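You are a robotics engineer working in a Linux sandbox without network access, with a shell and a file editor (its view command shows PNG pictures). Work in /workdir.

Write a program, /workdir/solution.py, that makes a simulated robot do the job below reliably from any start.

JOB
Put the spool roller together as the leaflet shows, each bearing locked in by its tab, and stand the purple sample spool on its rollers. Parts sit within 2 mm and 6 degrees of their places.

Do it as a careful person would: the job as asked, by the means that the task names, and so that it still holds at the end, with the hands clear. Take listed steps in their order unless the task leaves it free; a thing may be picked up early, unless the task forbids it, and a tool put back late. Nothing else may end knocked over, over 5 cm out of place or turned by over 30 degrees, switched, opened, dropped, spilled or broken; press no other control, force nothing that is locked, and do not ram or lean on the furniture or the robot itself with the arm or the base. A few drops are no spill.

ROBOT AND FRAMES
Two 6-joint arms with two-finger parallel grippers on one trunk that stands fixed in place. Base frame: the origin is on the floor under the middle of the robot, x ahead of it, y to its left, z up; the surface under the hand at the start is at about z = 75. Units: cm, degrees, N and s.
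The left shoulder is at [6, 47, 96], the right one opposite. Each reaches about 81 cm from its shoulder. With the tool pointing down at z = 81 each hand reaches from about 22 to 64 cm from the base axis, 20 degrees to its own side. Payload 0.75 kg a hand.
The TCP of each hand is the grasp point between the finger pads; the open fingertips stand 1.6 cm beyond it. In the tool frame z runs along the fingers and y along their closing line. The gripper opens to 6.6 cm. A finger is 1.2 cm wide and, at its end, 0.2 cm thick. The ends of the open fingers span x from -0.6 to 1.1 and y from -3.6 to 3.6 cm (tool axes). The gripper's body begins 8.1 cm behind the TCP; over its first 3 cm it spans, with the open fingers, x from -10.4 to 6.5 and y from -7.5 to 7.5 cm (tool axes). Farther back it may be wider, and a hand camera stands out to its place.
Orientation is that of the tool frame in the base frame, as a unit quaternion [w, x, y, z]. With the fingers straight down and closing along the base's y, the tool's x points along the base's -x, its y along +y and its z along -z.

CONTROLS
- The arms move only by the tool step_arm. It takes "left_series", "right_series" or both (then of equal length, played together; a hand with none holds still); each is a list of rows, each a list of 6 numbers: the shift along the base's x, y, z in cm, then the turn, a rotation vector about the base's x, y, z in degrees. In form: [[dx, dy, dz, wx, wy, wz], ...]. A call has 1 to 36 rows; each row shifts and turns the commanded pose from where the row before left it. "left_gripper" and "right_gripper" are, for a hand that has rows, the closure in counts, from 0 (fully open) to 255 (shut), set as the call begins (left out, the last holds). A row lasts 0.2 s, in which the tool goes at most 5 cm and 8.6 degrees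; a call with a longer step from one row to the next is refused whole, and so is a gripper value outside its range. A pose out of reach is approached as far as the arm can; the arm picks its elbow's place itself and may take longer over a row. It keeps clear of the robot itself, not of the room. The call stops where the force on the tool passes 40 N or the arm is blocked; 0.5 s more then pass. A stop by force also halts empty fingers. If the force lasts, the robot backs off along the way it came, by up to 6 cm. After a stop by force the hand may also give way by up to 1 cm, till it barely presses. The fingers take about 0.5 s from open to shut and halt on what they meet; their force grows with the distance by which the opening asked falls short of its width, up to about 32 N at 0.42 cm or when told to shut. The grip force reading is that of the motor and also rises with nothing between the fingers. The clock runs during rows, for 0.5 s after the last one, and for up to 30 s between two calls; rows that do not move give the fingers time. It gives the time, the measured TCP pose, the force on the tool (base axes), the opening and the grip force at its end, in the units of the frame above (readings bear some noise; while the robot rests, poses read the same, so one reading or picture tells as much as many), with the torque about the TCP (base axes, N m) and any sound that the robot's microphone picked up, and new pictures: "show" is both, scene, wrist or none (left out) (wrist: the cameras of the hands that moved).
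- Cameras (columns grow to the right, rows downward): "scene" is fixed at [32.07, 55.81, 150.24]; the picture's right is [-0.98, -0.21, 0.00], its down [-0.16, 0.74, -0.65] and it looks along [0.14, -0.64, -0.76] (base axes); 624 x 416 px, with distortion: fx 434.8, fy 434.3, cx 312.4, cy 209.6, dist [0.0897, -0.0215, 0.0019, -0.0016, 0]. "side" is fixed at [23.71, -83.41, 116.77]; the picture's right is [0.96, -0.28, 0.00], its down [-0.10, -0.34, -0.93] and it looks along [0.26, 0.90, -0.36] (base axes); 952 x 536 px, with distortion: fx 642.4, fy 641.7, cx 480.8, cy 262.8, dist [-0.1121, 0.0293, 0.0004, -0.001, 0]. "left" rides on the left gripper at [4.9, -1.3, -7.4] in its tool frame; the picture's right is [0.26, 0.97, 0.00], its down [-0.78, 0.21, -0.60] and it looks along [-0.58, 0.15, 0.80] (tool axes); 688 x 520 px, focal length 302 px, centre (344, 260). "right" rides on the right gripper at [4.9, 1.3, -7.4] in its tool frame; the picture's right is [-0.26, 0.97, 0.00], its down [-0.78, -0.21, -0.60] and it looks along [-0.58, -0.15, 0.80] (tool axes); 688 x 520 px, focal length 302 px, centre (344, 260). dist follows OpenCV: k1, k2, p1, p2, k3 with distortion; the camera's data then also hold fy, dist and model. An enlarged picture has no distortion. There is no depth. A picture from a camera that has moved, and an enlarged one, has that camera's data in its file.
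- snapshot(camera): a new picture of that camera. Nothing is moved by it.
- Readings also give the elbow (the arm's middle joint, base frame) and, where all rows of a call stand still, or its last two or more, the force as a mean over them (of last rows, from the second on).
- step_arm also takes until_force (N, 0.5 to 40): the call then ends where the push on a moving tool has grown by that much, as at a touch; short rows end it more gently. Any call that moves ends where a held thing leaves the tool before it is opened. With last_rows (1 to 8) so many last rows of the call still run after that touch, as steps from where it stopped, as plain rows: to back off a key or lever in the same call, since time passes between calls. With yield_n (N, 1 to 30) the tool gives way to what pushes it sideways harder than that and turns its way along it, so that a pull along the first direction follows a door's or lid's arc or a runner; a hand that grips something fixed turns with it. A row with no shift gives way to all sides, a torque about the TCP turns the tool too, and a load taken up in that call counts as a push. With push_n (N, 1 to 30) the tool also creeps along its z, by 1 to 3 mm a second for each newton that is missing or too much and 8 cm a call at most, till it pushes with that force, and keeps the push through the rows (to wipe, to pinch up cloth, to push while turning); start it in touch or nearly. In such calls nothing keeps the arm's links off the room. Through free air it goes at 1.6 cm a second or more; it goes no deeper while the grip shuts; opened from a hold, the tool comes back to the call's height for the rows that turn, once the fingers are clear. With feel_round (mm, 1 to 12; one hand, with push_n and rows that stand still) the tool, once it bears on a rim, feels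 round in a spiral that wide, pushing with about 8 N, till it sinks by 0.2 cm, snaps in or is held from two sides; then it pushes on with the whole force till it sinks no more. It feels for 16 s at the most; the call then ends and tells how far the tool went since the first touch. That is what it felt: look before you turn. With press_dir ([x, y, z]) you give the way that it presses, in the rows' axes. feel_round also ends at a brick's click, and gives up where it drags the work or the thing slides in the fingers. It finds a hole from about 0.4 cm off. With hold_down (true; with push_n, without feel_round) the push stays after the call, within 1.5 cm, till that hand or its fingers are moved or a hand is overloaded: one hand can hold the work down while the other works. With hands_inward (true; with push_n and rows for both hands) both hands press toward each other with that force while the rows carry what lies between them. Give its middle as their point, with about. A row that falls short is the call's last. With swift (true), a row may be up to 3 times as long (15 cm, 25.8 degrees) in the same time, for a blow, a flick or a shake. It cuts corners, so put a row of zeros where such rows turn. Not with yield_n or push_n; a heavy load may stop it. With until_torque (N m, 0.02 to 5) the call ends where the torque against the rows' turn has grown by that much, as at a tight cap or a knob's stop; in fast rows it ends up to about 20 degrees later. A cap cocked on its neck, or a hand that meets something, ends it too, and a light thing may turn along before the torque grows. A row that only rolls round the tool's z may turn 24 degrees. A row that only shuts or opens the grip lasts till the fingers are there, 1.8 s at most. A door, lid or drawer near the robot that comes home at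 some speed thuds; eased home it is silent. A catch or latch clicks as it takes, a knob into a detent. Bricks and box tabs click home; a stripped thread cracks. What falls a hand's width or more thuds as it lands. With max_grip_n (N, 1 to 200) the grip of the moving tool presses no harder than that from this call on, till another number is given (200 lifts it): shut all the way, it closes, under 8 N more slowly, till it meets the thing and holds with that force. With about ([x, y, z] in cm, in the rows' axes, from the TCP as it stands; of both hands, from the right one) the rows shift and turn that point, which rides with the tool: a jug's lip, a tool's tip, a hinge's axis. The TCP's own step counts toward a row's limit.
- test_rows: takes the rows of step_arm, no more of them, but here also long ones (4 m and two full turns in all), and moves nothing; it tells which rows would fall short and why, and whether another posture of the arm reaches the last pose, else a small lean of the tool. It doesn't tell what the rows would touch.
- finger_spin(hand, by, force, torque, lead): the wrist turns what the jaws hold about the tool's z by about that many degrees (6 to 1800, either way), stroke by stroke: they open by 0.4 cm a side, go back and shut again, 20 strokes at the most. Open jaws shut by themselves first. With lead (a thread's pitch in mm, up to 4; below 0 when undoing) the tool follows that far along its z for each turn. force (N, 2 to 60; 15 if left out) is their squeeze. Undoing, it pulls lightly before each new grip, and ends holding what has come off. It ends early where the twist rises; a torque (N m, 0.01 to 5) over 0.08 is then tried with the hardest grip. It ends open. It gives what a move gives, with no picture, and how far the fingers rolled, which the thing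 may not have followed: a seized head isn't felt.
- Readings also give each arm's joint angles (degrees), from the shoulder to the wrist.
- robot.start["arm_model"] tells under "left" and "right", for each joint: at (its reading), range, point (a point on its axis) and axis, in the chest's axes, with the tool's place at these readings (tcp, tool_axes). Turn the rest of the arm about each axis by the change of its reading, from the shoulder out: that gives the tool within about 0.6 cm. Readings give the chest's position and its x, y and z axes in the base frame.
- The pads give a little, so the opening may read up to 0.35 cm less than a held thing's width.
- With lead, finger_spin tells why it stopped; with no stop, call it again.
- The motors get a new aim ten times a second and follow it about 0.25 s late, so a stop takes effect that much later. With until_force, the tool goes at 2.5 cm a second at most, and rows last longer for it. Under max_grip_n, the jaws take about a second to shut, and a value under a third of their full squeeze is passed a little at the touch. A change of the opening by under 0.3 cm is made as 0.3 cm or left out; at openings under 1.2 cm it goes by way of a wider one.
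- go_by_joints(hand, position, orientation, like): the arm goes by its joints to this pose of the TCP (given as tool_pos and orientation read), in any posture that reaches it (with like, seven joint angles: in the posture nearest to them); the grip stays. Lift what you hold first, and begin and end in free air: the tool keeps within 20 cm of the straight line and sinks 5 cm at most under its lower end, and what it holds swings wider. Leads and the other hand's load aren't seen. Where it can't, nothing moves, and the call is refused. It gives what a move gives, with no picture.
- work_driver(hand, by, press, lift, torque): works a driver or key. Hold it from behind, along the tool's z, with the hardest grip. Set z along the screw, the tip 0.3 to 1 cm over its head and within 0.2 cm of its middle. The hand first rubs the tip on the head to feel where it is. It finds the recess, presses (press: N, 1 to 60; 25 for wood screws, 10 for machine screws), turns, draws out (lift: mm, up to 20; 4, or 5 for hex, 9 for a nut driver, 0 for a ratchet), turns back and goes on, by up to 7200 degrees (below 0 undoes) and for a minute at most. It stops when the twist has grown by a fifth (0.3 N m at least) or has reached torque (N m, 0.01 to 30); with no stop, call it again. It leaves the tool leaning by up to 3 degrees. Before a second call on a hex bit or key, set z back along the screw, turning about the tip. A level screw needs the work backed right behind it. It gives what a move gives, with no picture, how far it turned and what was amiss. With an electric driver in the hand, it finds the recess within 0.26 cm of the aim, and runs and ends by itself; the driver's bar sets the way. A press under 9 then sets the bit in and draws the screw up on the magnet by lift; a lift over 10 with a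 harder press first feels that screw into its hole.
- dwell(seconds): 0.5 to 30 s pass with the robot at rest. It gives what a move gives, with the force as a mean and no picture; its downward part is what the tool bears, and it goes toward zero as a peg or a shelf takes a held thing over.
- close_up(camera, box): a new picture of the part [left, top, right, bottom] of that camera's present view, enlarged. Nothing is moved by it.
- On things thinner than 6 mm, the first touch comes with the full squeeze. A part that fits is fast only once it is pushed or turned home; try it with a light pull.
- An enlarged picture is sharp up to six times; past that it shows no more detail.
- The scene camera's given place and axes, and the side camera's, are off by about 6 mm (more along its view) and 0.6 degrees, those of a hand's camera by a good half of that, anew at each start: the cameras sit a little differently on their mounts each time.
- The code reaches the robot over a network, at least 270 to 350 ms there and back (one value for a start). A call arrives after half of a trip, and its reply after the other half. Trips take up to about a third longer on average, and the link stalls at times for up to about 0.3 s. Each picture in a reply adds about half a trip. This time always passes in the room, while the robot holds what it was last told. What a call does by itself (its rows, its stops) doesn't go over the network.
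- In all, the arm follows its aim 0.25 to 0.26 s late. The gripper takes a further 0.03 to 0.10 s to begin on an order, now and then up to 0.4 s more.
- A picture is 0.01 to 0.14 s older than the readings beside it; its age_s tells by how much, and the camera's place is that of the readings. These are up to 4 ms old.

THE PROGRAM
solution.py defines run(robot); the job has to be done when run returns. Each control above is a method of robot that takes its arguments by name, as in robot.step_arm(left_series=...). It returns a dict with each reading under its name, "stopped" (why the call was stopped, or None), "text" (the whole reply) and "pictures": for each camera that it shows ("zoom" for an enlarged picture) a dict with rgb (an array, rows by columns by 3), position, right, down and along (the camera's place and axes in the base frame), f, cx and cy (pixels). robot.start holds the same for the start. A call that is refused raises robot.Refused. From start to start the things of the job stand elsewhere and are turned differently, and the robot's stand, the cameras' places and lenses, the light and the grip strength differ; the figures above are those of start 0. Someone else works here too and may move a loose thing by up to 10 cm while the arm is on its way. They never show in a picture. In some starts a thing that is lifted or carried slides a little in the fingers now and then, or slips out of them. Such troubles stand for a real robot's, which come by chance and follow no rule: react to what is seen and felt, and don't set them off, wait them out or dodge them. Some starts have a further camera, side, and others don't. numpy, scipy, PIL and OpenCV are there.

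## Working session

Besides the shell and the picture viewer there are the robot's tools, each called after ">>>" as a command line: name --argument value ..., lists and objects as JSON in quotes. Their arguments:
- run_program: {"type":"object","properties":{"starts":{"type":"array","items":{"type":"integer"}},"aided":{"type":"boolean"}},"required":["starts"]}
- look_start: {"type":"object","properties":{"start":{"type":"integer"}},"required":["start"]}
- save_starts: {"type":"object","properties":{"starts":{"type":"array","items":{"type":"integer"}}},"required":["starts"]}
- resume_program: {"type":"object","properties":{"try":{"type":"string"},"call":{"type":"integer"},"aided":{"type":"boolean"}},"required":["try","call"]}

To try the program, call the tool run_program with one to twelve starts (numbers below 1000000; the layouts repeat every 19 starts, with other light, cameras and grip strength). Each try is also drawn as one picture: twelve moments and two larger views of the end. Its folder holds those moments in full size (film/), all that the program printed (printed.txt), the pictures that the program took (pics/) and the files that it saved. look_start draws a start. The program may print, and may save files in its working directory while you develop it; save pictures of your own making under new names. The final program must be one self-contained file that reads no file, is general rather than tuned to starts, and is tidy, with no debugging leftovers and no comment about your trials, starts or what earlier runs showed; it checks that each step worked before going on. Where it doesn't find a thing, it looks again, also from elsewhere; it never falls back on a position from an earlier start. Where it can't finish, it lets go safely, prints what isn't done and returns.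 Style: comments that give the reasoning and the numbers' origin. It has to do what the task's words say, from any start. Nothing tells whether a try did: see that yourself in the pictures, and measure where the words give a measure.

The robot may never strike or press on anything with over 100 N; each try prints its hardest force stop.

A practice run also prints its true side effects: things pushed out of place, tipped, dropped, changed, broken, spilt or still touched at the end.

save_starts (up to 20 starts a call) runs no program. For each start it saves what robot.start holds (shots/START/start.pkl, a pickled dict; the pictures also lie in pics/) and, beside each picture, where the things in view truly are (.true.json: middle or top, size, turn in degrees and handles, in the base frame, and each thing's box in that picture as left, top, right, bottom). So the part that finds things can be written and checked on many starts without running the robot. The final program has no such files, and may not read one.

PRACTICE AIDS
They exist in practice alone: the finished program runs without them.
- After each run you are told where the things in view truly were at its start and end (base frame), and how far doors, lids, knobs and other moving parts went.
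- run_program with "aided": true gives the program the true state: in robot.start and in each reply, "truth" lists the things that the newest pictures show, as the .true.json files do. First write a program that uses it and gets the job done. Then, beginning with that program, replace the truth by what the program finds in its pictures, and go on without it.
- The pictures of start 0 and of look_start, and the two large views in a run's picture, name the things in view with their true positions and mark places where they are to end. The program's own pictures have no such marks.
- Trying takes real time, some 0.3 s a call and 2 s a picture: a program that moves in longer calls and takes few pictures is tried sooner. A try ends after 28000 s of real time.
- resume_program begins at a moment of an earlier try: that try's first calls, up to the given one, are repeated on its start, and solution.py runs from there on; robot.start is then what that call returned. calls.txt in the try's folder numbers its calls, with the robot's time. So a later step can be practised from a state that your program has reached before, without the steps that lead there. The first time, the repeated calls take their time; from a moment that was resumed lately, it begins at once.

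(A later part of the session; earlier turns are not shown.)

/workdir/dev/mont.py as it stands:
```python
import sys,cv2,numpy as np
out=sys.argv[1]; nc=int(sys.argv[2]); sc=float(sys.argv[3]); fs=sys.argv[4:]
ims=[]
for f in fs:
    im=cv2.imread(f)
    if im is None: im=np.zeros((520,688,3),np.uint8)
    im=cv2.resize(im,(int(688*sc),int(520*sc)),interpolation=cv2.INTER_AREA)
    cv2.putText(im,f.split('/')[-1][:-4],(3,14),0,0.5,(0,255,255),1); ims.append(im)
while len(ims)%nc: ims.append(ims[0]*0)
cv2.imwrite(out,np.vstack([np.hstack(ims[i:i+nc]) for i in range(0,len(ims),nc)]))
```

```bash
cd /workdir/dev; cat src/80_plan.py
```

```text
# --------------------------------------------------------------------------- Choosing arm and grasp
# Choices are ranked by a cost (see Grasp); the weights only trade one comfort against another.

# From this far behind its grasp a part shows whole between the open fingers.
HOVER = 7.0
# The cost of what can't be done; it grows on from there by how far it is off.
BARRED = 100.0
# The base is dragged by this much at a time, and any other part shoved, and then sought again.
DRAG, SHOVE = 5.0, 2.4


def strain(arm, T):
    """How awkward a tool pose is: by its lean, the camera's slant and the room that the joints have left."""
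    lean = angle(T[:3, 2], -UP)
    # The hand has to rise by 4 cm from there, and beyond a lean of 62 degrees its body meets the bench.
    room = min(arm.room(T), arm.room(shifted(T, 4 * UP)), 4 * (62 - lean)) if lean < 67 else -99
    if room < 0:
        return BARRED * (1 - room / 8)
    slant = angle(T[:3, :3] @ ((PAD_X, 0, 2) - arm.mount[:3, 3]), -UP)
    # Other things being equal, each arm keeps to its own side.
    return (lean / 30) ** 2 + max(0, slant - 50) / 15 + 0.3 * max(0, 10 - room) - 0.02 * arm.side * T[1, 3] + 1


def crowding(arm, T, gap, others):
    """A cost for how near the hand comes to other things at T, and where it hovers behind that."""
    cost, back = 0.0, back_off(T, HOVER)
    # The fingertips are steered to a millimetre and may brush a thing; the bulk is known less exactly.
    for bodies, least, wanted in ((arm.fingers(T, gap), 0.04, 0.35), (arm.bulk(T), 0.3, 1.3),
                                  (arm.fingers(back, OPEN) + arm.bulk(back), 0.3, 1.0)):
        room = clearance(bodies, others, wanted)
        if room < least:
            return BARRED * (1 + (least - room) / (least + 0.12))
        cost += 3 * ((wanted - room) / (wanted - least)) ** 2
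    return cost


def best_stance(arm, poses, grasp, others, limit=BARRED):
    """The cheapest way under limit to have a grasp on a part at one of the poses: (cost, index, turn)."""
    # Only hands that point down to within 63 degrees are worth a look.
    found = [(strain(arm, T @ turn @ grasp.pose), i, turn) for i, T in enumerate(poses) for turn in grasp.turns
             if T[2, :3] @ turn[:3, :3] @ grasp.pose[:3, 2] < -0.45]
    best = (limit, None, None)
    for cost, i, turn in sorted(found, key=lambda f: f[0]):
        if cost >= best[0]:
            break
        cost += crowding(arm, poses[i] @ turn @ grasp.pose, grasp.gap, others)
        if cost < best[0]:
            best = (cost, i, turn)
    return best


Plan = collections.namedtuple('Plan', 'cost arm thing grasp')


def takes(bench, things, arms=None):
    """All ways to take one of the things, the cheapest first."""
    found = []
    for thing, arm in itertools.product(things, arms or bench.arms):
        others = bench.bodies(thing)
        for grasp in GRASPS[thing.kind]:
            cost, _, turn = best_stance(arm, [thing.T], grasp, others)
            if turn is not None:
                T = thing.T @ turn @ grasp.pose
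                # What has been tried on this thing before, and so did not serve, comes last.
                cost += 3 * sum(norm(apart(T, tried)[3:]) < 10 for tried in thing.tried)
                cost += grasp.cost + 0.003 * np.abs(arm.joints_for(T) - arm.q).max()
                found.append(Plan(cost, arm, thing, grasp._replace(pose=turn @ grasp.pose)))
    return sorted(found, key=lambda take: take.cost)


def best_plan(bench, options, goals):
    """The cheapest of these ways to take a thing with which it can be put at one of the goals, or None."""
    best, limit = None, BARRED
    for take in options:
        if take.cost >= limit:
            break
        others = bench.bodies(take.thing)
        cost, i, _ = best_stance(take.arm, goals, take.grasp, others, limit - take.cost)
        if i is not None:
            limit = take.cost + cost
            best = take._replace(cost=limit)
    return best


def free_spots(bench, thing):
    """Poses in which the thing could lie clear of all else: on the trays, or on the bench between them."""
    middle = (bench.trays[0][:3, 3] + bench.trays[1][:3, 3]) / 2
    # On a tray, two strips run between the rows of holders.
    places = [carry(tray, (x, y, 0)) for y in (3.1, 15) for x in (0, -3, 3, -6, 6) for tray in bench.trays[::-1]]
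    places += [np.r_[middle[:2] + (x, y), TABLE] for x in (-2, -5, 2, 6, 10) for y in (-8.8, 8.8, 0, -3, 3)]
    # Till the rollers are in, the base's top is the widest free space.
    places += [carry(base.T, (x, y, BASE_TOP)) for base in bench.all(BASE) if thing.kind is FRAME
               for x in (0, -2, 2) for y in (0, -2, 2)]
    others, front = bench.bodies(thing), bench.front()
    # It is tested lifted off its floor, which would else count as an obstacle.
    return [T for place in places for T in stood_at(place, thing.kind.layings, 30)
            if carry(T, thing.shape.skin)[:, 0].min() > front
            and clearance([(thing.shape, shifted(T, 0.45 * UP))], others, 0.4) >= 0.4]


def relay_plan(bench, things, goals):
    """Where no grasp suits both ends: a way to put a thing down so that one does, as (plan, spot)."""
    found = []
    for thing in things:
        options, now = takes(bench, [thing]), thing.T
        for spot in free_spots(bench, thing) if options else []:
            first = best_plan(bench, options, [spot])
            thing.T = thing.kind.settled(spot, carry(spot, thing.shape.skin)[:, 2].min())
            second = first and best_plan(bench, takes(bench, [thing]), goals)
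            thing.T = now
            if second:
                found.append((first._replace(cost=first.cost + second.cost), spot))
            # The world doesn't wait, so the best of a few has to do.
            if len(found) >= 5:
                break
        if found:
            return min(found, key=lambda f: f[0].cost)
    return None, None


def hook_plan(bench, base, goal):
    """How to drag the base a step toward the goal, as (arm, tool pose with the tips in a slot, way)."""
    others, found = bench.bodies(base), []
    straight = unit((goal[:3, 3] - base.T[:3, 3]) * (1, 1, 0))
    ways = [rot(turn * UP) @ straight for turn in (0, 20, -20, 40, -40, 60, -60, 80, -80)]
    # The straightest of the ways on which the base passes the trays.
    way = max(ways, key=lambda way: min(clearance([(base.shape, shifted(base.T, step * way + 0.8 * UP))], others, 0.5)
                                        for step in (DRAG / 2, DRAG)))
    for arm, x, y in itertools.product(bench.arms, (-4.4, -2.2, 0, 2.2, 4.4), (-SLOT_Y, SLOT_Y)):
        point = carry(base.T, (x, y, BASE_TOP - 0.2))
        # Hooked beside or behind its middle, the base would swing round.
        swinging = 2 * angle((point - base.T[:3, 3]) * (1, 1, 0), way) / 45
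        for turn, lean, m in itertools.product((-25, 0, 25), (20, 35, 48, 56), (1, -1)):
            ahead = -arm.sight(point, turn, lean)
            T = grasp_pose(point, m * unit(np.cross(UP, ahead)), ahead, 0)
            found.append((swinging + strain(arm, T) + strain(arm, shifted(T, DRAG * way)), arm, T))
    for cost, arm, T in sorted(found, key=lambda f: f[0]):
        if cost < BARRED and all(crowding(arm, shifted(T, step * way), 0, others) < 4 for step in (0, DRAG)):
            return arm, T, way
    raise Failed('the base is out of reach')


def shove_plan(bench, thing):
    """How to push a thing out of a tight place, as (arm, tool pose with the shut tips behind it, way)."""
    others, skin, found = bench.bodies(thing), carry(thing.T, thing.shape.skin), []
    # It is pushed near its top, so that one that stands on end falls over; nearer still, the tips pass over holders.
    for way, depth in itertools.product(lift('z', polygon(0, 1, 12), 0), (0.8, 0.35)):
        height = max(skin[:, 2].min() + 0.3, skin[:, 2].max() - depth)
        top = skin[skin[:, 2] > height] - thing.centre
        behind = top[np.abs(top @ np.cross(UP, way)) < 0.6] @ way
        if not len(behind) or skin[:, 0].min() + SHOVE * way[0] < bench.front():
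            continue
        point = np.r_[(thing.centre + (behind.min() - 0.6) * way)[:2], height]
        room = sum(clearance([(thing.shape, shifted(thing.T, step * way + 0.45 * UP))], others, 1.5)
                   for step in (SHOVE / 2, SHOVE))
        for arm, turn, lean, m in itertools.product(bench.arms, (-30, 0, 30), (0, 20, 35, 50), (1, -1)):
            ahead = -arm.sight(point, turn, lean)
            T = grasp_pose(point, m * unit(way - (way @ ahead) * ahead), ahead, 0)
            # Nearer to the robot there are more grasps; a push that has been tried comes last.
            cost = strain(arm, T) + strain(arm, shifted(T, SHOVE * way)) - 3 * room + 2 * way[0] - 3 * depth
            found.append((cost + 5 * sum(norm(apart(T, tried)[3:]) < 20 for tried in thing.tried), arm, T, way))
    for cost, arm, T, way in sorted(found, key=lambda f: f[0]):
        if cost < BARRED / 2 and all(crowding(arm, shifted(T, step * way), 0, others) < 6 for step in (0, SHOVE / 2)):
            if clearance(arm.fingers(T, 0), [(thing.shape, thing.T)]) > 0.1:
                return arm, T, way
    raise Failed(f'no finger reaches the {thing.kind.name}')


# -------------------------------------------------------------------------------------- The leaflet

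# In a frame's axes (see frame_shape): the middle of a bearing on its cradle and in its pocket,
# the outer face of the rails, and the foot of a tab between them.
CRADLE_Y, BEARING_Y, RAILS_Y, TAB_Y, TAB_Z = 1.45, 0.2, 1.19, 0.75, 2.8


class Place:
    """Where a part belongs, in the base's axes; its anchors are the places of the parts that hold it."""

    def __init__(self, kind, T, anchors):
        self.kind, self.T, self.anchors = kind, T, anchors
        # The part that has been put here, and whether a picture has still to show that it sits right.
        self.thing, self.unchecked = None, False
        # A bearing's lock is the place of its tab; that is barred if the tab has stood on the bearing.
        self.lock, self.barred = None, False

    @property
    def locked(self):
        """Whether this is a bearing with its tab in, which hides it from camera and fingers."""
        return bool(self.lock and self.lock.thing)

    @property
    def out(self):
        """How far out from the middle of its frame a bearing sits."""
        return CRADLE_Y + (inv(self.T) @ self.thing.seat)[1, 3]

    @property
    def home(self):
        """Whether the part is all the way in; a bearing that is 0.6 mm short just lets the tab pass."""
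        return self.kind is not BEARING or (self.out < BEARING_Y + 0.06 and not self.lock.barred)


def leaflet(base):
    """The places of all parts, in the leaflet's order and in the groups that are built together."""
    frames = [Place(FRAME, flip @ pose(at=(0, SLOT_Y, SLOT_FLOOR)), [base]) for flip in FLIPS]
    rollers = [Place(ROLLER, pose(at=(x, 0, SLOT_FLOOR + SEAT_Z)), frames) for x in (-SEAT_X, SEAT_X)]
    # The two bearings of a roller are set on their cradles, and then pushed in together.
    bearings = [[Place(BEARING, frame.T @ pose(at=(m * x, CRADLE_Y, SEAT_Z)), [frame])
                 for frame, m in zip(frames, (1, -1))] for x in (-SEAT_X, SEAT_X)]
    tabs = [Place(TAB, frame.T @ pose(at=(x, TAB_Y, TAB_Z)), [frame]) for frame in frames for x in (-SEAT_X, SEAT_X)]
    for bearing in itertools.chain(*bearings):
        bearing.lock = min(tabs, key=lambda tab: norm(apart(tab.T, bearing.T)[:3]))
    guide = Place(GUIDE, pose(at=(HOLE_X, 0, SLOT_FLOOR)), [base])
    # The spool's rims touch both rollers' bodies; its axis is then 7.37 cm from theirs, as measured.
    spool = Place(SPOOL, pose(at=(0, 0, SLOT_FLOOR + SEAT_Z + math.sqrt(7.37 ** 2 - SEAT_X ** 2))), frames + rollers)
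    return [frames, rollers, *bearings, tabs, [guide], [spool]]
```

```bash
cd /workdir/dev; cat src/50_kinds.py
```

```text
# --------------------------------------------------------------------------- Parts and their grasps

class Kind:
    """A kind of part: its shape, its colour and the ways in which it can rest on a floor.

    Each of rests is a turn from upright, and the heading after which it looks the same. detail is
    the pixels a centimetre that a search needs to tell its edges apart. least_colour is how much
    of a patch of its size has its colour at the least. layings are the ways in which it may be
    let go on a floor, where those are not its rests; leanings are turns in which it may lean on something.
    """

    def __init__(self, name, shape, rests, colour, detail, spots=None, least_colour=0.3, layings=None, leanings=()):
        self.name, self.shape, self.colour, self.detail = name, shape, colour, detail
        self.least_colour, self.height = least_colour, shape.high[2] - shape.low[2]
        # The colour shows at spots on the surface or, if the part is all of that colour, throughout.
        grid = np.random.default_rng(0).uniform(shape.low, shape.high, (1000, 3))
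        self.inside = grid[shape.distance(grid) < -0.05][:60]
        self.painted = spots is not None
        self.spots = spots if self.painted else self.inside
        self.rests, self.layings, self.leanings = ([(self.on_floor(turn), period) for turn, period in ways]
                                                   for ways in (rests, layings or rests, [(t, 360) for t in leanings]))

    def on_floor(self, turn):
        """The part so turned, with its middle over the origin and its lowest point level with it."""
        return pose(turn, -np.r_[(rot(turn) @ self.shape.centre)[:2], carry(pose(turn), self.shape.skin)[:, 2].min()])

    def settled(self, T, floor):
        """The pose nearest to T in which the part rests on that floor."""
        up = T[:3, :3] @ min((rest[2, :3] for rest, _ in self.rests), key=lambda up: angle(up, T[2, :3]))
        T = about(carry(T, self.shape.centre), unit(np.cross(up, UP)) * angle(up, UP)) @ T
        return shifted(T, UP * (floor - carry(T, self.shape.points)[:, 2].min()))

    def overlaps(self, T, bodies):
        """Whether the part at T would share much of its room with one of the bodies."""
        return any(np.mean(shape.distance(carry(inv(U) @ T, self.inside)) < 0) > 0.3 for shape, U in bodies)


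def stood_at(place, rests, step):
    """A part's poses at a place on a floor, in each of these rests and at every step of heading."""
    return [pose((0, 0, yaw), place) @ rest for rest, period in rests for yaw in np.arange(0, period, step)]


def tilts(axis, *angles):
    return [axis * turn for turn in angles]


# A fit catches an edge from 3 mm off, so the leanings of a large part lie closer than those of a small one.
FRAME = Kind('frame', frame_shape(), [((0, 0, 0), 360), ((90, 0, 0), 360), ((-90, 0, 0), 360)], ORANGE, 7,
             leanings=tilts(X, -72, -54, -36, -18, 18, 36, 54, 72) + tilts(Y, -30, -15, 15, 30))
ROLLER = Kind('roller', roller_shape(), [((0, 0, 0), 180)], 'white', 9, leanings=tilts(X, *range(12, 80, 12)))
# Only the narrow seals of a bearing are red, and only the filament of the spool is purple; when
# the spool lies flat, its flange leaves just a strip of that in view.
BEARING = Kind('bearing', bearing_shape(), [((0, 0, 0), 180), ((90, 0, 0), 1)], 'red', 18,
               np.vstack([lift('y', polygon(0, 0.76, 16), y) for y in (-0.36, 0.36)]), 0.04, leanings=tilts(X, 30, 60))
SPOOL = Kind('spool', spool_shape(), [((0, 0, 0), 180), ((90, 0, 0), 1)], PURPLE, 5,
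             np.vstack([lift('y', polygon(0, 5.75, 24), y) for y in (-1.4, 0, 1.4)]), 0.08,
             leanings=tilts(X, *range(10, 90, 10)))
# A tab lies on its head and the end of its blade, the guide on its ring and its foot; hence the odd angles.
# A tab is not stood on its blade or its head; let go halfway from there, it falls onto its side.
TAB = Kind('tab', tab_shape(), [((79.3, 0, 0), 360), ((0, 0, 0), 180), ((180, 0, 0), 180)], BLUE, 12,
           layings=[(turn, 360) for turn in tilts(X, 79.3, 45, 125)], leanings=tilts(X, 27, 53, 105, 130, 155))
GUIDE = Kind('guide', guide_shape(), [((0, 0, 0), 180), ((0, 90, 0), 360), ((84, 0, 0), 360)], GREEN, 12,
             leanings=tilts(X, 28, 56, 110, 135) + tilts(Y, 30, 60, 115, 140))
BASE = Kind('base', base_shape(), [((0, 0, 0), 360)], 'black', 6)
# The leaflet's list, with what is easiest to recognise first: known parts explain what hides the rest.
PARTS = {FRAME: 2, SPOOL: 1, BASE: 1, TAB: 4, GUIDE: 1, ROLLER: 2, BEARING: 4}

# What is fixed on the two trays, as obstacles: (shape, x, y), from the holder of the tray's frame and with
# y toward its middle. Both have rails for a roller and holders for two bearings and two tabs, in mirror
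# image; the left one has the guide's holder besides, the right one the spool's rails.
FRAME_HOLDER = holder_shape(5.25, 0.6, 0.3, 0.8)
TRAY, TRAY_Y = tray_shape(), 13.02
ON_BOTH = [(FRAME_HOLDER, 0, 0), (TRAY, 0, TRAY_Y), (rails_shape(0.85, 1.25, 3.5, 0.25), 6.2, 9.02),
           *[(holder_shape(0.8, 0.37, 0.3, 0.35), x, 6.02) for x in (0, -5)],
           *[(holder_shape(1.53, 0.18, 0.3, 0.8), x, 10.82) for x in (0, -5.5)]]
FIXTURES = [[(shape, pose(at=(x * side, y, 0))) for shape, x, y in ON_BOTH + [own]]
            for side, own in ((1, (holder_shape(0.57, 0.68, 0.28, 0.67), 0, 21.02)),
                              (-1, (rails_shape(2.35, 2.85, 3.0, 0.5), 0, 21.82)))]


def grasp_pose(point, closing, ahead, depth):
    """The tool's pose with the middle of its pads on point and its tips depth beyond that."""
    R = np.array([np.cross(closing, ahead), closing, ahead]).T
    return pose(R, point - R @ (PAD_X, 0, 1.6 - depth))


# The tool's pose in the part's axes, the part's width there, the fingers' gap on the way in, a cost, and
# the turns of the part under which it serves too. Costs only rank choices; 1 is about as bad as
# leaning the hand by 30 degrees.
Grasp = collections.namedtuple('Grasp', 'pose width gap cost turns', defaults=[[np.eye(4)]])
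# The turns that leave a part as it is: end for end, and for a round one about its axis as well.
FLIPS = [np.eye(4), pose((0, 0, 180))]
SPINS = [pose((0, spin, 0)) @ flip for spin in range(-180, 180, 12) for flip in FLIPS]


def fan(point, closing, width, depth, leans, cost=0.0, slacks=(0.9, 0.5), ahead=-UP, flipped=0.0):
    """Grasps on one pair of faces that lean about the closing line, the camera on either side.

    The fingers open wider than the part by one of slacks; a narrow one is for tight places.
    """
    return [Grasp(grasp_pose(np.array(point), m * closing, rot(closing * lean) @ ahead, depth), width, width + slack,
                  cost + 1.5 * i + flipped * (m < 0))
            for lean in leans for m in (1, -1) for i, slack in enumerate(slacks)]


def under(turns, *fans):
    """The grasps of these fans, to be taken under any of the turns."""
    return [grasp._replace(turns=turns) for grasps in fans for grasp in grasps]


# Points and widths come from the shapes; depths keep the tips off the floor and off what the part goes into.
GRASPS = {
    # The base is twice as wide as the fingers open, so they go into its slots and take the rib between.
    BASE: (fan((0, 0, 1.0), Y, 6.06, 0.3, (0, -15, 15), 0, [0.54])
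           + fan((0, 0, 1.15), Y, 6.06, 0.25, (-30, 30, -42, 42), 0, [0.54])),
    # By the plate between the rails, or over plate and a rail. One that lies flat is taken with the fingers
    # in its slots, by the middle or by an end; or else, for a relay, from top to foot or by a cradle's ends.
    FRAME: (fan((0, 0, 4.4), Y, 1.13, 0.55, [0], 0, [1.2]) + fan((0, 0, 4.75), Y, 1.13, 0.45, (-12, 12), 0.5, [1.2])
            + [g for x in (-1.45, 1.45) for g in fan((x, 0.31, 4.5), Y, 1.76, 0.6, (-35, -20, 20, 35), 1.5, [1.2])]
            + [g for x, width, cost in ((0, 5.17, 4), (-4.3, 1.78, 6), (4.3, 1.78, 6))
               for g in fan((x, 0, 4.7), X, width, 0.35, (-60, -45, -30, 30, 45, 60), cost, [0.4])]
            + [g for x in (-1.5, 0, 1.5) for m in (-1, 1)
               for g in fan((x, -0.2 * m, 2.5), UP, 5.0, 0.3, (-25, 0, 25), 4 + abs(x), ahead=m * Y)]
            + [g for x in (-SEAT_X, SEAT_X) for g in fan((x, 1.55, 2.35), X, 3.8, 0.35, (-50, -75, -105), 8, [0.9])]),
    ROLLER: under(SPINS, fan((0, 0, 0), X, 1.8, 0.45, (0, 12, 24, 36))),
    # By the outer half of the rim and from outside, so that the fingers clear the rails; the rest is for relays.
    BEARING: under(SPINS, fan((0, 0.5, 0), X, 2.2, 0.35, (-25, -32), flipped=5),
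                   fan((0, 0.4, 0), X, 2.2, 0.25, (-45, -55), 2), fan((0, 0, 0.5), Y, 0.7, 0.3, [0], 1),
                   fan((0, 0.15, 0), X, 2.2, 0.3, (-90, -75), 3)),
    # By the head's ends or its faces. One that lies in a tight place is also taken by the head's top
    # and ledge, or by the blade; one that stands on its head by the blade's end.
    TAB: under(FLIPS, fan((0, 0, 3.1), X, 2.2, 0.35, (0, 15)), fan((0, 0, 3.25), X, 2.2, 0.25, (30, 40, 50, 60)),
               fan((0, 0, 3.35), X, 2.2, 0.25, (75, 90, 105)), fan((0, 0, 3.35), X, 2.2, 0.25, [116], 1, [0.9]),
               fan((0, 0, 3.0), Y, 1.2, 0.4, (0, 15, 30), 0.3),
               *[fan((0.3 * np.sign(lean), 0.17 + 0.5 * abs(math.sin(lean * RAD)), 3.0),
                     UP, 1.2, 0, [lean], 2, [1.0], -Y) for lean in (-35, -20, 0, 20, 35)],
               fan((0, 0, 1.8), X, 3.0, 0.2, (-15, 15), 3, ahead=-Y),
               fan((0, 0, 1.8), X, 3.0, 0.05, (-30, 30, -45, 45), 3, ahead=-Y),
               fan((0, 0, 0.6), X, 3.0, 0.4, (0, 20, 40), 3, ahead=UP),
               fan((0, 0, 0.6), Y, 0.3, 0.4, (0, 25), 4, [1.2], ahead=UP)),
    # By the ring's faces or its rim; on one that lies, the pads keep higher.
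    GUIDE: under(FLIPS, fan((0, 0, 3.75), X, 1.0, 0.6, (0, 15, 30, 45)),
                 fan((0, 0, 3.6), Y, 2.0, 0.35, (0, 15, 30, 45), 1),
                 fan((0, 0, 3.6), X, 1.0, 0.35, (60, 75, 90, 110), 1),
                 fan((0.25, 0, 3.6), Y, 2.0, 0.25, (32, 45, 60, 75, 90, 110), 2)),
    # Across both flanges near the top, so that it hangs; one that lies flat, from its hub to its rim.
    SPOOL: (under(FLIPS, fan((0, 0, 5.4), Y, 5.0, 0.9, (0, 15, 30, 42), 0, [1.6]))
            + under(SPINS, fan((4.65, 2.3, 0), X, 4.0, 0.8, (-50, -40, 40, 50), 10, [1.4], ahead=-Y))),
}


class Thing:
    """A part at pose T. Once it is built in, seat is its pose on the base. tried are the tool poses that took it."""

    def __init__(self, kind, T):
        self.kind, self.shape, self.T, self.seat = kind, kind.shape, T, None
        self.tried = []

    @property
    def centre(self):
        return carry(self.T, self.shape.centre)


def joined(kind, members):
    """Several (shape, pose) as a kind of their own, to be sought by the colour of kind."""
    group = copy.copy(kind)
    group.shape = Group(members)
    group.spots = np.vstack([np.zeros((0, 3))] + [carry(T, kind.spots) for shape, T in members if shape is kind.shape])
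    return group
```

```bash
cd /workdir/runs; sed 's/  */ /g; s/\[ /[/g' 055_start235/log.txt | cut -c1-170 | awk '/CHAOS drop/{f=1} f' | grep -v -E '^ (glide|lean|push|recognise|scan) ' | head -40; ls 055_start235/film; grep -n "def steely" -A14 ../dev/src/40_vision.py
```

```text
CHAOS drop 205 right frame [47.9 -7.06 80.9 ]
 shut 0.00
Trying again: chaos: the held thing left the tool
 recover 208 [(0.0, array([2.33, 12.33, -5.2 , -0.95, -0.47, -0.28]))]
 FIND AGAIN frame [48.09 -6.83 78.8 ]
 FOUND frame [47.62 -7.38 78.74] up [-0. -0. 1.] yaw -180
== CP 212 build_in frame t 500 cpu 57 pics 78
 take_aim 212 right q [26.44 41.52 49.61 26.95 92.15 -11.3 ] slack [-0.1 -0.33 -0.85 -0.21 0.75 -0.02] sag [-0.15 0.03 -0.59 -0.01 0.26 0.01]
 look frame True [47.73 -7.05 78.8 ] [0.11 0.33 0.06 -0.12 -0.01 -0.08] sp 0.08 sh 0.91 vw 0.98 col 0.95 p039_look_frame
 take 216 right frame cost 2.6 w 1.13 gap 2.33 lean 12 [47.73 -7.05 78.8 ]
 last look 0.98 p040_lastlook
 shut 0.00
Trying again: the fingers shut to the wrong width for the frame
 recover 226 [(2.3, array([-0.04, 0.01, 0.1 , -0.19, 0.07, 0.12]))]
== CP 227 build_in frame t 531 cpu 58 pics 81
 take_aim 227 right q [47.68 44.29 60.11 -7.56 65.86 -127.51] slack [0.31 -0.76 -0.06 -0.06 -0.02 -0.16] sag [-0.05 0.19 -0.35 0.07 0.45 -0.34]
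 look frame True [47.9 -7.03 78.82] [0.17 0.02 0.01 -0.11 -0.13 0.04] sp 0.00 sh 0.92 vw 1.00 col 1.00 p041_look_frame
 take 231 right frame cost 3.6 w 1.13 gap 2.33 lean 0 [47.9 -7.03 78.82]
 last look 0.92 p042_lastlook
 shut 1.06
 took gap 1.06 miss [0.03 0. -0.13 0. -0.07 0. ]
 hold 245 False [-0.09 -0.08 0.63 1.05 0.13 0.2 ] raw [-0.2 -0.1 0.88 1.05 0.13 0.2 ] lean 0 sp 0.00 sh 0.96 vw 0.60 col 0.84 p043_hold
 hold 247 True [-0.06 -0.01 0.15 0.02 0.01 0.03] raw [-0.11 -0.02 0.24 0.01 0.02 0.03] lean 1 sp 0.00 sh 0.96 vw 0.60 col 0.86 p044_hold
 assembly 249 right True [-0.03 -0.04 0. 0.06 -0.01 -0.09] z 74.99 whole 0.87 sp 0.40 sh 0.86 vw 0.59 col 1.00 p045_asm
 end_in 250
 press 258 [-0.25 -0.01 0.79 0.1 4.7 -0.11] F [-3.5 -3.9 1.1]
 seat 262
 assembly 268 right True [-0.21 0.03 0. -0.1 0.02 -0.27] z 74.99 whole 0.93 sp 0.61 sh 1.00 vw 0.52 col 0.97 p046_asm
 sits 269 right frame True [0. -0.03 -0. 0.3 0.34 -0.07] sp 0.00 sh 0.95 vw 0.98 col 0.99 p047_sits
== CP 269 build_in roller t 596 cpu 61 pics 89
 take_aim 269 right q [44.31 55.78 31.38 1.53 91.59 -134.47] slack [0.06 0.18 0.88 0.05 -0.82 -0.1 ] sag [-0.01 0.11 -0.68 0.07 0.44 -0.09]
 look roller True [57.58 -27.56 76.7 ] [0.03 -0.01 0.01 -0.04 0. 0.07] sp 0.00 sh 0.88 vw 1.00 col 0.96 p048_look_roller
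 take 273 right roller cost 1.6 w 1.80 gap 2.70 lean 0 [57.58 -27.56 76.7 ]
 last look 0.94 p049_lastlook
 shut 1.66
 took gap 1.66 miss [-0. -0.04 -0.05 -0.04 0. 0. ]
CHAOS drop 283 right roller [44.69 -2.62 84.22]
 shut 0.00
Trying again: chaos: the held thing left the tool
 recover 285 [(0.0, array([-24.1 , 13.33, -7.08, -0.11, 18.59, -178.76]))]
00_0s.png
01_60s.png
02_108s.png
03_195s.png
04_290s.png
05_456s.png
06_638s.png
07_934s.png
08_1099s.png
09_1351s.png
10_1579s.png
11_1950s.png
203:    def steely(self, T, others):
204-        """Whether a bearing at T shows both steel rings: in green they are five times as bright as the seal."""
205-        face = 0.37 * np.sign(T[:3, 1] @ (self.camera[:3, 3] - T[:3, 3]))
206-        points = np.vstack([carry(T, lift('y', polygon(0, radius, 32), face)) for radius in (0.5, 0.76, 1.01)])
207-        x, y = np.clip(self.project(points), 0, VIEW - 1).astype(int).T
208-        inner, seal, outer = cv2.blur(self.rgb, (3, 3))[y, x, 1].reshape(3, -1) + 8.0
209-        seen = ~self.hidden(points, others).reshape(3, -1).any(0)
210-        return seen.any() and np.median((np.minimum(inner, outer) / seal)[seen]) > 2
211-
212-    def right_way_round(self, T, others):
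213-        """Above 0 if a base at T has its ends right, below 0 if swapped, and 0 if the picture shows neither.
214-
215-        Only the square hole tells them apart: it is at most a quarter as bright as the top beside it.
216-        """
217-        points = np.array([(HOLE_X + x, y, BASE_TOP) for y in (-0.25, 0.25, -1.1, 1.1) for x in (-0.25, 0, 0.25)])
```

```bash
cd /workdir/dev; cat src/40_vision.py
```

```text
# ----------------------------------------------------------------------------------------- Pictures
# Thresholds on colours and on the quality of a fit lie between the values that pictures of the
# parts give and those of their surroundings.

# What a fit may change after a search, whose steps are 12 degrees: all, or only what a floor leaves free.
LOOSE = spread([0.5, 0.5, 0.4, 6, 6, 6])
RESTING = spread([0.5, 0.5, 0.1, 0.1, 0.1, 6])
# The hues of frames, guide, tabs and spool in degrees, wide enough for the cameras' colour casts.
ORANGE, GREEN, BLUE, PURPLE = (4, 32), (100, 155), (205, 247), (247, 305)
# The share of a model's edge points that a true fit lays on edges; a chance fit stays under 0.6.
SURE = 0.7


def camera_pose(raw):
    return pose(rotvec(np.array([raw['right'], raw['down'], raw['along']], float).T), raw['position'])


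class View:
    """What a hand camera sees from a pose; f and centre are those of the picture, in pixels."""

    def __init__(self, camera, f=FOCAL, centre=VIEW / 2):
        self.camera, self.f, self.centre = camera, f, centre

    def project(self, points):
        p = carry(inv(self.camera), points)
        return p[..., :2] / np.maximum(p[..., 2:], 0.1) * self.f + self.centre

    def rays(self, pixels):
        flat = (np.asarray(pixels) - self.centre) / self.f
        return np.concatenate([flat, np.ones(flat.shape[:-1] + (1,))], -1) @ self.camera[:3, :3].T

    def on_level(self, pixels, z):
        """Where the rays of these pixels meet that height."""
        rays = self.rays(pixels)
        return self.camera[:3, 3] + rays * (z - self.camera[2, 3]) / np.minimum(rays[..., 2:], -1e-3)

    def sighted(self, kind, point, floor, rests):
        """A part's poses on a floor, at every 12 degrees of heading, with its middle on the sight line to point."""
        poses = stood_at((0, 0, floor), rests, 12)
        middles = [carry(T, kind.shape.centre) for T in poses]
        return [shifted(T, self.on_level(self.project(point), at[2]) - at) for T, at in zip(poses, middles)]

    def scale(self, point):
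        """Pixels a centimetre at that place."""
        return self.f / max(1.0, (point - self.camera[:3, 3]) @ self.camera[:3, 2])

    def hidden(self, points, others):
        """Which points lie behind one of the others, a list of (shape, pose)."""
        hidden = np.zeros(len(points), bool)
        for shape, T in others:
            back = inv(T)
            hidden |= shape.hides(carry(back, self.camera[:3, 3]), carry(back, points))
        return hidden

    def outline(self, shape, T, others=(), most=2000):
        """The edge points in view, their pixels and the edges' normals in the picture."""
        points, tangents, outward = (a[::1 + len(a) // most] for a in shape.edges(carry(inv(T), self.camera[:3, 3])))
        # An edge is tested for hiding 0.3 mm outside the body, so that it does not hide itself.
        outside, ahead, points = (carry(T, p) for p in (points + 0.03 * outward, points + 1e-3 * tangents, points))
        pixels = self.project(points)
        along = self.project(ahead) - pixels
        # An edge that points at the camera has no direction to speak of.
        seen = np.linalg.norm(along, axis=1) > 0.25e-3 * self.scale(carry(T, shape.centre))
        seen &= (pixels > 3).all(1) & (pixels < VIEW - 4).all(1)
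        seen[seen] = ~self.hidden(outside[seen], [(shape, T), *others])
        return points[seen], pixels[seen], unit(along[seen])[:, ::-1] * [-1, 1]

    def in_view(self, shape, T, others):
        """The share of the shape's outline that is in the picture and not hidden by others."""
        points, _, outward = shape.edges(carry(inv(T), self.camera[:3, 3]))
        points = carry(T, (points + 0.03 * outward)[::3])
        points = points[~self.hidden(points, [(shape, T)])]
        pixels = self.project(points)
        share = np.mean((pixels > 3).all(1) & (pixels < VIEW - 4).all(1) & ~self.hidden(points, others))
        # Seen edge on, a bearing is a mirror between two lines; its face shows well from 25 degrees on.
        return share * min(1.0, self.facing(shape, T) / 0.42)

    def facing(self, shape, T):
        """The sine of the angle under which the shape's face is seen; 1 if it shows well from all sides."""
        return 1.0 if shape.face is None else abs(T[:3, :3] @ shape.face @ unit(T[:3, 3] - self.camera[:3, 3]))


class Picture(View):
    """A hand camera's picture, with the camera's true pose and the fingers in front of it."""

    def __init__(self, raw, camera, fingers):
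        super().__init__(camera, raw['f'], np.array([raw['cx'], raw['cy']]))
        self.rgb, self.fingers = raw['rgb'], fingers
        # The root evens out the contrast of edges on dark and on bright things.
        self.image = np.sqrt(self.rgb.astype(np.float32) + 4)

    def steps(self, pixels, normals, reach, kind):
        """Places and strengths of the colour steps along each normal, within reach pixels."""
        offsets = np.arange(-reach, reach + 1.0)
        lines = pixels[:, None] + offsets[:, None] * normals[:, None] - 0.5
        # Three lines side by side average out the grain, which is left with slopes under 0.07.
        along = (normals[:, ::-1] * [1, -1])[:, None]
        profile = sum(cv2.remap(self.image, (lines + k * along).astype(np.float32), None, cv2.INTER_LINEAR,
                                borderMode=cv2.BORDER_REPLICATE) for k in (-1.7, 0, 1.7)) / 3
        slope = np.linalg.norm(gaussian_filter1d(profile, 1.0, axis=1, order=1, mode='nearest'), axis=2)
        left, middle, right = slope[:, :-2], slope[:, 1:-1], slope[:, 2:]
        # A parabola through three slopes gives a step's place to a fraction of a pixel.
        exact = 0.5 * (left - right) / np.minimum(left - 2 * middle + right, -1e-6)
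        peak = (middle > left) & (middle >= right) & (middle > 0.07)
        strengths = np.minimum(middle, 0.8) * peak
        if kind and kind.colour in (GREEN, BLUE):
            # Where a small part's colour ends, it is the part's edge and not one behind it.
            inside = cv2.remap(self.colour(kind), lines.astype(np.float32), None, cv2.INTER_LINEAR)
            inside = np.pad(inside, ((0, 0), (2, 2)), 'edge')
            strengths *= 1 + 1.5 * np.abs(inside[:, 6:] - inside[:, :-6])
        return offsets[1:-1] + np.clip(exact, -0.5, 0.5), strengths

    def fit(self, shape, T, cov, others=(), reach=10.0, kind=None):
        """Lay the shape's edges on the picture's, with T and cov as what is known beforehand.

        Gives the pose, what the picture tells of it (an information matrix) and the share of
        the edge points that lie on an edge.
        """
        known, prior = T, np.linalg.inv(cov)
        info, share = np.zeros((6, 6)), 0.0
        # Each point takes the strongest step within a width that shrinks to the blur of an edge.
        for width in np.geomspace(reach, 1.2, 2 + round(2.5 * math.log(reach))):
            points, pixels, normals = self.outline(shape, T, others)
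            if len(points) < 12:
                return T, np.zeros((6, 6)), 0.0
            # J: how far a nudge of the shape moves each point along its normal, in pixels.
            p = carry(inv(self.camera), points)
            pull = np.c_[normals, -(normals * p[:, :2]).sum(1) / p[:, 2]] * self.f / p[:, 2:]
            pull = pull @ self.camera[:3, :3].T
            J = np.c_[pull, np.cross(points - T[:3, 3], pull) * RAD]
            places, strengths = self.steps(pixels, normals, int(2.5 * width) + 3, kind)
            off, step, rows = apart(T, known), np.zeros(6), np.arange(len(J))
            for _ in range(5):
                weights = strengths * np.exp(-0.5 * ((places - (J @ step)[:, None]) / width) ** 2)
                best = weights.argmax(1)
                weight, place = weights[rows, best] / width ** 2, places[rows, best]
                info = J.T @ (J * weight[:, None])
                step = np.linalg.solve(info + prior, J.T @ (weight * place) - prior @ off)
            T = nudge(T, step)
            share = np.mean((np.abs(place - J @ step) < 1.5) & (strengths[rows, best] > 0.1))
        return T, info, share

    @functools.lru_cache(8)
    def maps(self, kind, shrink):
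        """How well the picture shows an edge in each of eight directions, and the kind's colour."""
        small = cv2.resize(self.image, None, fx=shrink, fy=shrink, interpolation=cv2.INTER_AREA)
        dx, dy = (cv2.Sobel(small, cv2.CV_32F, a, 1 - a) / 8 for a in (1, 0))
        maps = []
        for turn in np.arange(8) * np.pi / 8:
            across = np.linalg.norm(dx * math.cos(turn) + dy * math.sin(turn), axis=2)
            along = np.linalg.norm(dx * math.sin(turn) - dy * math.cos(turn), axis=2)
            edge = np.clip((across - 1.2 * along) / 0.35, 0, 1)
            # Widened, as the poses searched are coarse; less the local mean, so that clutter scores nothing.
            maps.append(cv2.blur(cv2.dilate(edge, np.ones((3, 3))), (3, 3)) - 0.5 * cv2.blur(edge, (15, 15)))
        maps.append(cv2.resize(self.colour(kind), small.shape[1::-1], interpolation=cv2.INTER_AREA))
        return np.array(maps, np.float32)

    @functools.lru_cache(8)
    def colour(self, kind):
        """Where the picture has the colour of this kind of part, from 0 to 1."""
        smooth = cv2.blur(self.rgb, (3, 3))
        hue, saturation, value = cv2.split(cv2.cvtColor(smooth, cv2.COLOR_RGB2HSV_FULL).astype(np.float32))
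        # Most of a picture is bench or tray, so its 85th percentile of brightness stands for the light.
        if kind.colour == 'black':
            return np.float32(value < 0.55 * np.percentile(value, 85))
        if kind.colour == 'white':
            # The bench and the trays are yellowish, whatever the camera's colour cast.
            blue, bright = (smooth[..., 2] + 12.0) / (smooth[..., 1] + 12.0), value > 0.5 * np.percentile(value, 85)
            return np.float32(np.clip((blue - np.median(blue[bright])) / 0.05, 0, 1) * bright * (saturation < 90))
        if kind.colour == 'red':
            # A seal is so dark in the shade that only a lead of red over equal green and blue is left.
            red, green, blue = cv2.split(smooth.astype(np.float32))
            return np.clip((red - green - 1.5 * np.abs(green - blue) - 1) / (0.35 * red + 4), 0, 1)
        low, high = kind.colour
        hued = ((hue * 360 / 256 - low) % 360 < high - low) & (value > 20)
        if kind.colour == ORANGE:
            # The floor of the room is orange too, but paler; a frame is that pale only in bright glare.
            return np.float32(hued * np.clip((saturation - 150 + 0.7 * np.maximum(value - 175, 0)) / 40, 0, 1))
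        # Glare pales a face, so a bright one needs less saturation.
        return np.float32(hued & (saturation > 110 - 0.25 * value))

    def spots(self, kind, T, others=()):
        """The pixels at which a part at T must show its colour; a face seen under 12 degrees shows none."""
        points = carry(T, kind.spots if self.facing(kind.shape, T) > 0.2 else kind.spots[:0])
        pixels = self.project(points[~self.hidden(points, [*others] + [(kind.shape, T)] * kind.painted)])
        return pixels[((pixels > 0) & (pixels < VIEW - 1)).all(1)]

    def coloured(self, kind, T, others=(), unseen=0.0):
        """The share of those spots that have the colour, or unseen if they are hidden."""
        x, y = self.spots(kind, T, others).astype(int).T
        return self.colour(kind)[y, x].mean() if len(x) > 2 else unseen

    def spill(self, kind, T, others):
        """How much of a band 1.5 mm outside the part's silhouette has its colour too."""
        _, pixels, normals = self.outline(kind.shape, T, others, 300)
        width = max(3.0, 0.15 * self.scale(carry(T, kind.shape.centre)))
        band = np.vstack([pixels + width * normals, pixels - width * normals])
        band = band[((band > 0) & (band < VIEW - 1)).all(1)]
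        alike = [(kind.shape, T), *self.fingers] + [body for body in others if body[0] is kind.shape]
        x, y = band[~self.hidden(self.camera[:3, 3] + 99 * self.rays(band), alike)].astype(int).T
        return self.colour(kind)[y, x].sum() / (len(x) + 1)

    def steely(self, T, others):
        """Whether a bearing at T shows both steel rings: in green they are five times as bright as the seal."""
        face = 0.37 * np.sign(T[:3, 1] @ (self.camera[:3, 3] - T[:3, 3]))
        points = np.vstack([carry(T, lift('y', polygon(0, radius, 32), face)) for radius in (0.5, 0.76, 1.01)])
        x, y = np.clip(self.project(points), 0, VIEW - 1).astype(int).T
        inner, seal, outer = cv2.blur(self.rgb, (3, 3))[y, x, 1].reshape(3, -1) + 8.0
        seen = ~self.hidden(points, others).reshape(3, -1).any(0)
        return seen.any() and np.median((np.minimum(inner, outer) / seal)[seen]) > 2

    def right_way_round(self, T, others):
        """Above 0 if a base at T has its ends right, below 0 if swapped, and 0 if the picture shows neither.

        Only the square hole tells them apart: it is at most a quarter as bright as the top beside it.
        """
        points = np.array([(HOLE_X + x, y, BASE_TOP) for y in (-0.25, 0.25, -1.1, 1.1) for x in (-0.25, 0, 0.25)])
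        votes = 0
        for side, flip in zip((1, -1), FLIPS):
            spots = carry(T @ flip, points)
            pixels = self.project(spots)
            if ((pixels > 0) & (pixels < VIEW - 1)).all() and not self.hidden(spots, others).any():
                x, y = pixels.astype(int).T
                hole, top = np.median(self.rgb[y, x].mean(1).reshape(2, -1), axis=1) + 4
                votes += side * (int(hole < 0.5 * top) - int(hole > 0.75 * top))
        return votes

    def merit(self, kind, fit, others):
        """How good a fit is: edges alone can't tell a face of a part from the whole of it."""
        T, _, share = fit
        return share + 0.3 * self.coloured(kind, T, others) - 0.5 * self.spill(kind, T, others)

    def search(self, kind, poses, reach, others=()):
        """These poses with scores, each shifted by up to reach cm to where edges and colour agree."""
        shape = kind.shape
        scale = self.scale(carry(poses[0], shape.centre))
        # Scales come in steps of a quarter, so that the maps of one serve several searches.
        shrink = min(1.0, 1.25 ** round(math.log(kind.detail / scale, 1.25)))
        maps = self.maps(kind, shrink)
        r = math.ceil(reach * scale * shrink)
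        limit = np.array(maps.shape[:0:-1]) - 1
        windows = np.lib.stride_tricks.sliding_window_view(np.pad(maps, ((0, 0), (r, r), (r, r))),
                                                           (2 * r + 1, 2 * r + 1), axis=(1, 2))
        found = []
        for T in poses:
            _, pixels, normals = self.outline(shape, T, others, 250)
            spots = self.spots(kind, T, others)
            if len(pixels) < 25:
                continue
            ways = np.round(np.arctan2(normals[:, 1], normals[:, 0]) / (np.pi / 8)).astype(int) % 8
            (x, y), (u, v) = (np.clip(p * shrink, 0, limit).astype(int).T for p in (pixels, spots))
            score = windows[ways, y, x].sum(0) / (len(x) + 8) + 0.5 * windows[8, v, u].sum(0) / (len(u) + 1)
            shift = (np.array(np.unravel_index(score.argmax(), score.shape)[::-1]) - r) / shrink
            middle = carry(T, shape.centre)
            found.append((score.max(), shifted(T, self.on_level(self.project(middle) + shift, middle[2]) - middle)))
        return sorted(found, key=lambda f: -f[0])

    def candidates(self, kind):
        """The pixels at which such a part is likely: where its colour gathers."""
        height = TRAY_FLOOR + kind.height / 2
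        scale = self.scale(self.on_level(self.centre, height))
        amount = cv2.GaussianBlur(self.colour(kind), (0, 0), min(25.0, 0.25 * kind.shape.radius * scale))
        pixels = []
        # The strongest first, and each blanks out a part's size round it; seals compete with many reddish specks.
        for _ in range(120):
            y, x = np.unravel_index(amount.argmax(), amount.shape)
            if amount[y, x] < kind.least_colour:
                break
            pixels.append(np.array([x, y]))
            size = kind.shape.radius * self.scale(self.on_level(pixels[-1], height))
            cv2.circle(amount, (int(x), int(y)), max(3, int(0.9 * size)), 0, -1)
        return pixels

    def best_fit(self, kind, starts, covs, others):
        """The best fit from several poses under each of covs; the first of those has the benefit of the doubt."""
        shape, fits = kind.shape, []
        for T, (rank, cov) in itertools.product(starts, enumerate(covs)):
            fit = self.fit(shape, T, cov, others, np.clip(0.3 * self.scale(carry(T, shape.centre)), 4, 14), kind)
            fits.append((self.merit(kind, fit, others) - 0.05 * rank, fit))
        T, info, share = max(fits, key=lambda f: f[0])[1]
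        # The model is good to 0.1 mm at best, and the size of a thing tells its distance only to 1 %.
        sight = np.r_[carry(T, shape.centre) - self.camera[:3, 3], 0, 0, 0]
        return T, blurred(info, spread([0.01] * 3 + [0.1] * 3) + np.outer(sight, sight) * 0.01 ** 2), share

    def match(self, kind, poses, reach, others, tries=4):
        """Search round these poses and fit the best few."""
        found = [T for _, T in self.search(kind, poses, reach, self.fingers)[:tries]]
        fit = self.best_fit(kind, found + poses[:1], (RESTING, LOOSE), others)
        if kind is not BEARING:
            return fit
        # A bearing may lean on something, and its seal looks the same if it tilts as far the other way.
        T, sight = fit[0], unit(fit[0][:3, 3] - self.camera[:3, 3])
        face = carry(T, -0.35 * np.sign(T[:3, 1] @ sight) * Y)
        other = self.best_fit(kind, [about(face, 180 * sight) @ T], [LOOSE], others)
        return other if self.merit(kind, other, others) > self.merit(kind, fit, others) + 0.05 else fit

    def shows(self, kind, T, share, others, view):
        """Whether a fit is to be believed: by its edges, its colour and how much of the part is in view."""
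        # Seen along its axis the spool shows no purple, but no chance fit of so large a thing is that good.
        coloured, spill = self.coloured(kind, T, others, kind is SPOOL and share > 0.85), self.spill(kind, T, others)
        # Steel and the guide's glossy ring mirror what is round them and so lack some edges;
        # a colour that ends just at the outline makes up for that.
        clean = (kind in (BEARING, GUIDE) and coloured > 0.9
                 and (spill < 0.05 or (kind is BEARING and self.steely(T, others))))
        # Tabs and guide are so plain that a wrong pose can fit inside them; their colour then spills over.
        return (share >= SURE - 0.08 * clean and self.in_view(kind.shape, T, others) >= view
                and coloured >= (0.25 if kind.painted else 0.45) and (kind.colour not in (GREEN, BLUE) or spill < 0.2))
```

```bash
cd /workdir/runs; ls 055_start235 | grep -E 'rec_roller_y' | tail -4; f=$(ls 055_start235/*rec_roller_y* | tail -3); python3 ../dev/mont.py /tmp/m.png 2 0.8 $f 055_start235/film/11_1950s.png
```

```text
p119_rec_roller_y.jpg
p120_rec_roller_y.jpg
p121_rec_roller_y.jpg
p122_rec_roller_y.jpg
```

View /tmp/m.png

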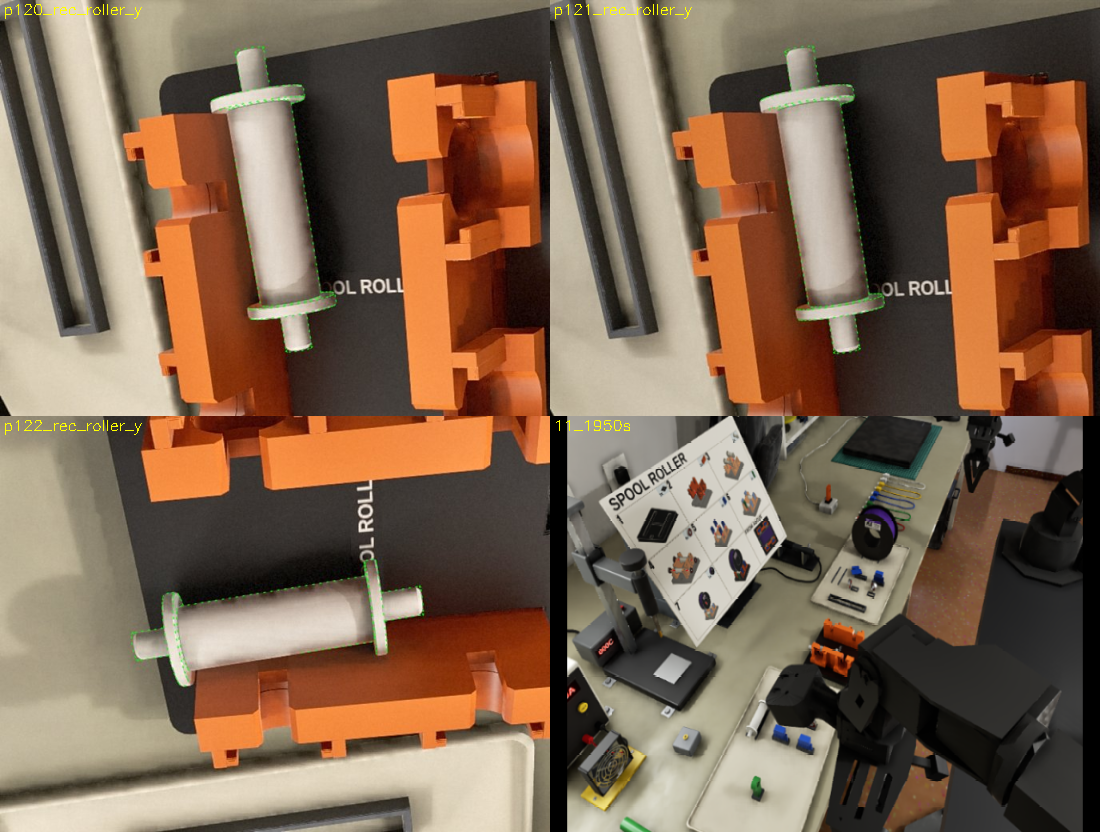

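```bash
cd /workdir/runs; cat 05[0-5]_*/log.txt 04[7-9]_*/log.txt 2>/dev/null | grep -E 'recognise .* bearing YES' | sed 's/.*\] *sp *//' | awk '{s=$1; k=(s<0.02)?"<.02":(s<0.05)?"<.05":(s<0.1)?"<.1":(s<0.2)?"<.2":">.2"; n[k]++} END{for(k in n) print k,n[k]}'; cat 05[0-5]_*/log.txt 04[7-9]_*/log.txt 2>/dev/null | grep -E 'recognise .* bearing YES' | sed 's/  */ /g' | awk '{for(i=1;i<=NF;i++) if($i=="sp" && $(i+1)>=0.05) print}' | head -30; grep -n "def roller_shape" -A10 ../dev/src/20_shapes.py; cat ../dev/e28.py; cat ../dev/t4.py | head -20
```

```text
>.2 2
<.1 4
<.02 247
<.05 16
 recognise right bearing YES [ 43.77 -22.45 75.87] sp 0.05 sh 0.71 vw 0.86 col 0.99 p011_rec_bearing_y
 recognise right bearing YES [39.14 3.07 77.34] sp 0.62 sh 0.58 vw 0.63 col 1.00 p134_rec_bearing_y
 recognise right bearing YES [43.11 3.16 77.7 ] sp 0.24 sh 0.72 vw 0.63 col 0.48 p155_rec_bearing_y
 recognise right bearing YES [ 37.53 -34.15 75.86] sp 0.05 sh 0.81 vw 0.60 col 0.93 p037_rec_bearing_y
 recognise right bearing YES [ 43.72 -22.41 75.97] sp 0.05 sh 0.80 vw 0.92 col 1.00 p009_rec_bearing_y
 recognise right bearing YES [ 43.71 -22.41 75.78] sp 0.07 sh 0.84 vw 0.78 col 1.00 p012_rec_bearing_y
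245:def roller_shape():
246-    """Body, flanges and stubs about the y axis."""
247-    s = Shape(0.2)
248-    s.cylinder('y', (0, 0), 0.9, -2.7, 2.7)
249-    for m in (-1, 1):
250-        s.cylinder('y', (0, 0), 1.3, m * 2.7, m * 3.0)
251-        s.cylinder('y', (0, 0), 0.39, m * 3.0, m * 4.15)
252-    return s.done()
253-
254-
255-def guide_shape():
def run(robot):
    t=robot.start['t']
    if t<600:
        b=restore(Job,Proxy(robot),'/workdir/runs/051_start214/cp_185.pkl')
        step=Job.next_step
        Job.next_step=lambda self: None if sum(p.kind is FRAME and bool(p.thing) for p in self.places)==2 else step(self)
    else:
        b=restore(Job,Proxy(robot),'/workdir/runs/051_start213/cp_670.pkl')
        for p in b.places:
            if p.kind is TAB and not p.thing: p.barred=True
        step=Job.next_step
        Job.next_step=lambda self: None if sum(p.kind is TAB and bool(p.thing) for p in self.places)==4 else step(self)
    finish(b,b.work)
from ld import *
import time
b=load('051_start214',185); b.foot.thing=b.all(BASE)[0]
f=b.loose(FRAME)[0]
goals=[b.base.T@p.T for p in b.groups[0] if not p.thing]
t=time.time()
tk=takes(b,[f]); print(len(tk),[(round(t.cost,1),t.arm.name,t.grasp.width) for t in tk])
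print(best_plan(b,tk,goals))
p,s=relay_plan(b,[f],goals); print(p and (p.cost,p.arm.name,p.grasp.width),s,time.time()-t)
t=time.time()
p,s=relay_plan(b,[f],[T for T in free_spots(b,f) if T[2,2]>0.99]); print(p and (p.cost,p.arm.name,p.grasp.width),s,time.time()-t)
```

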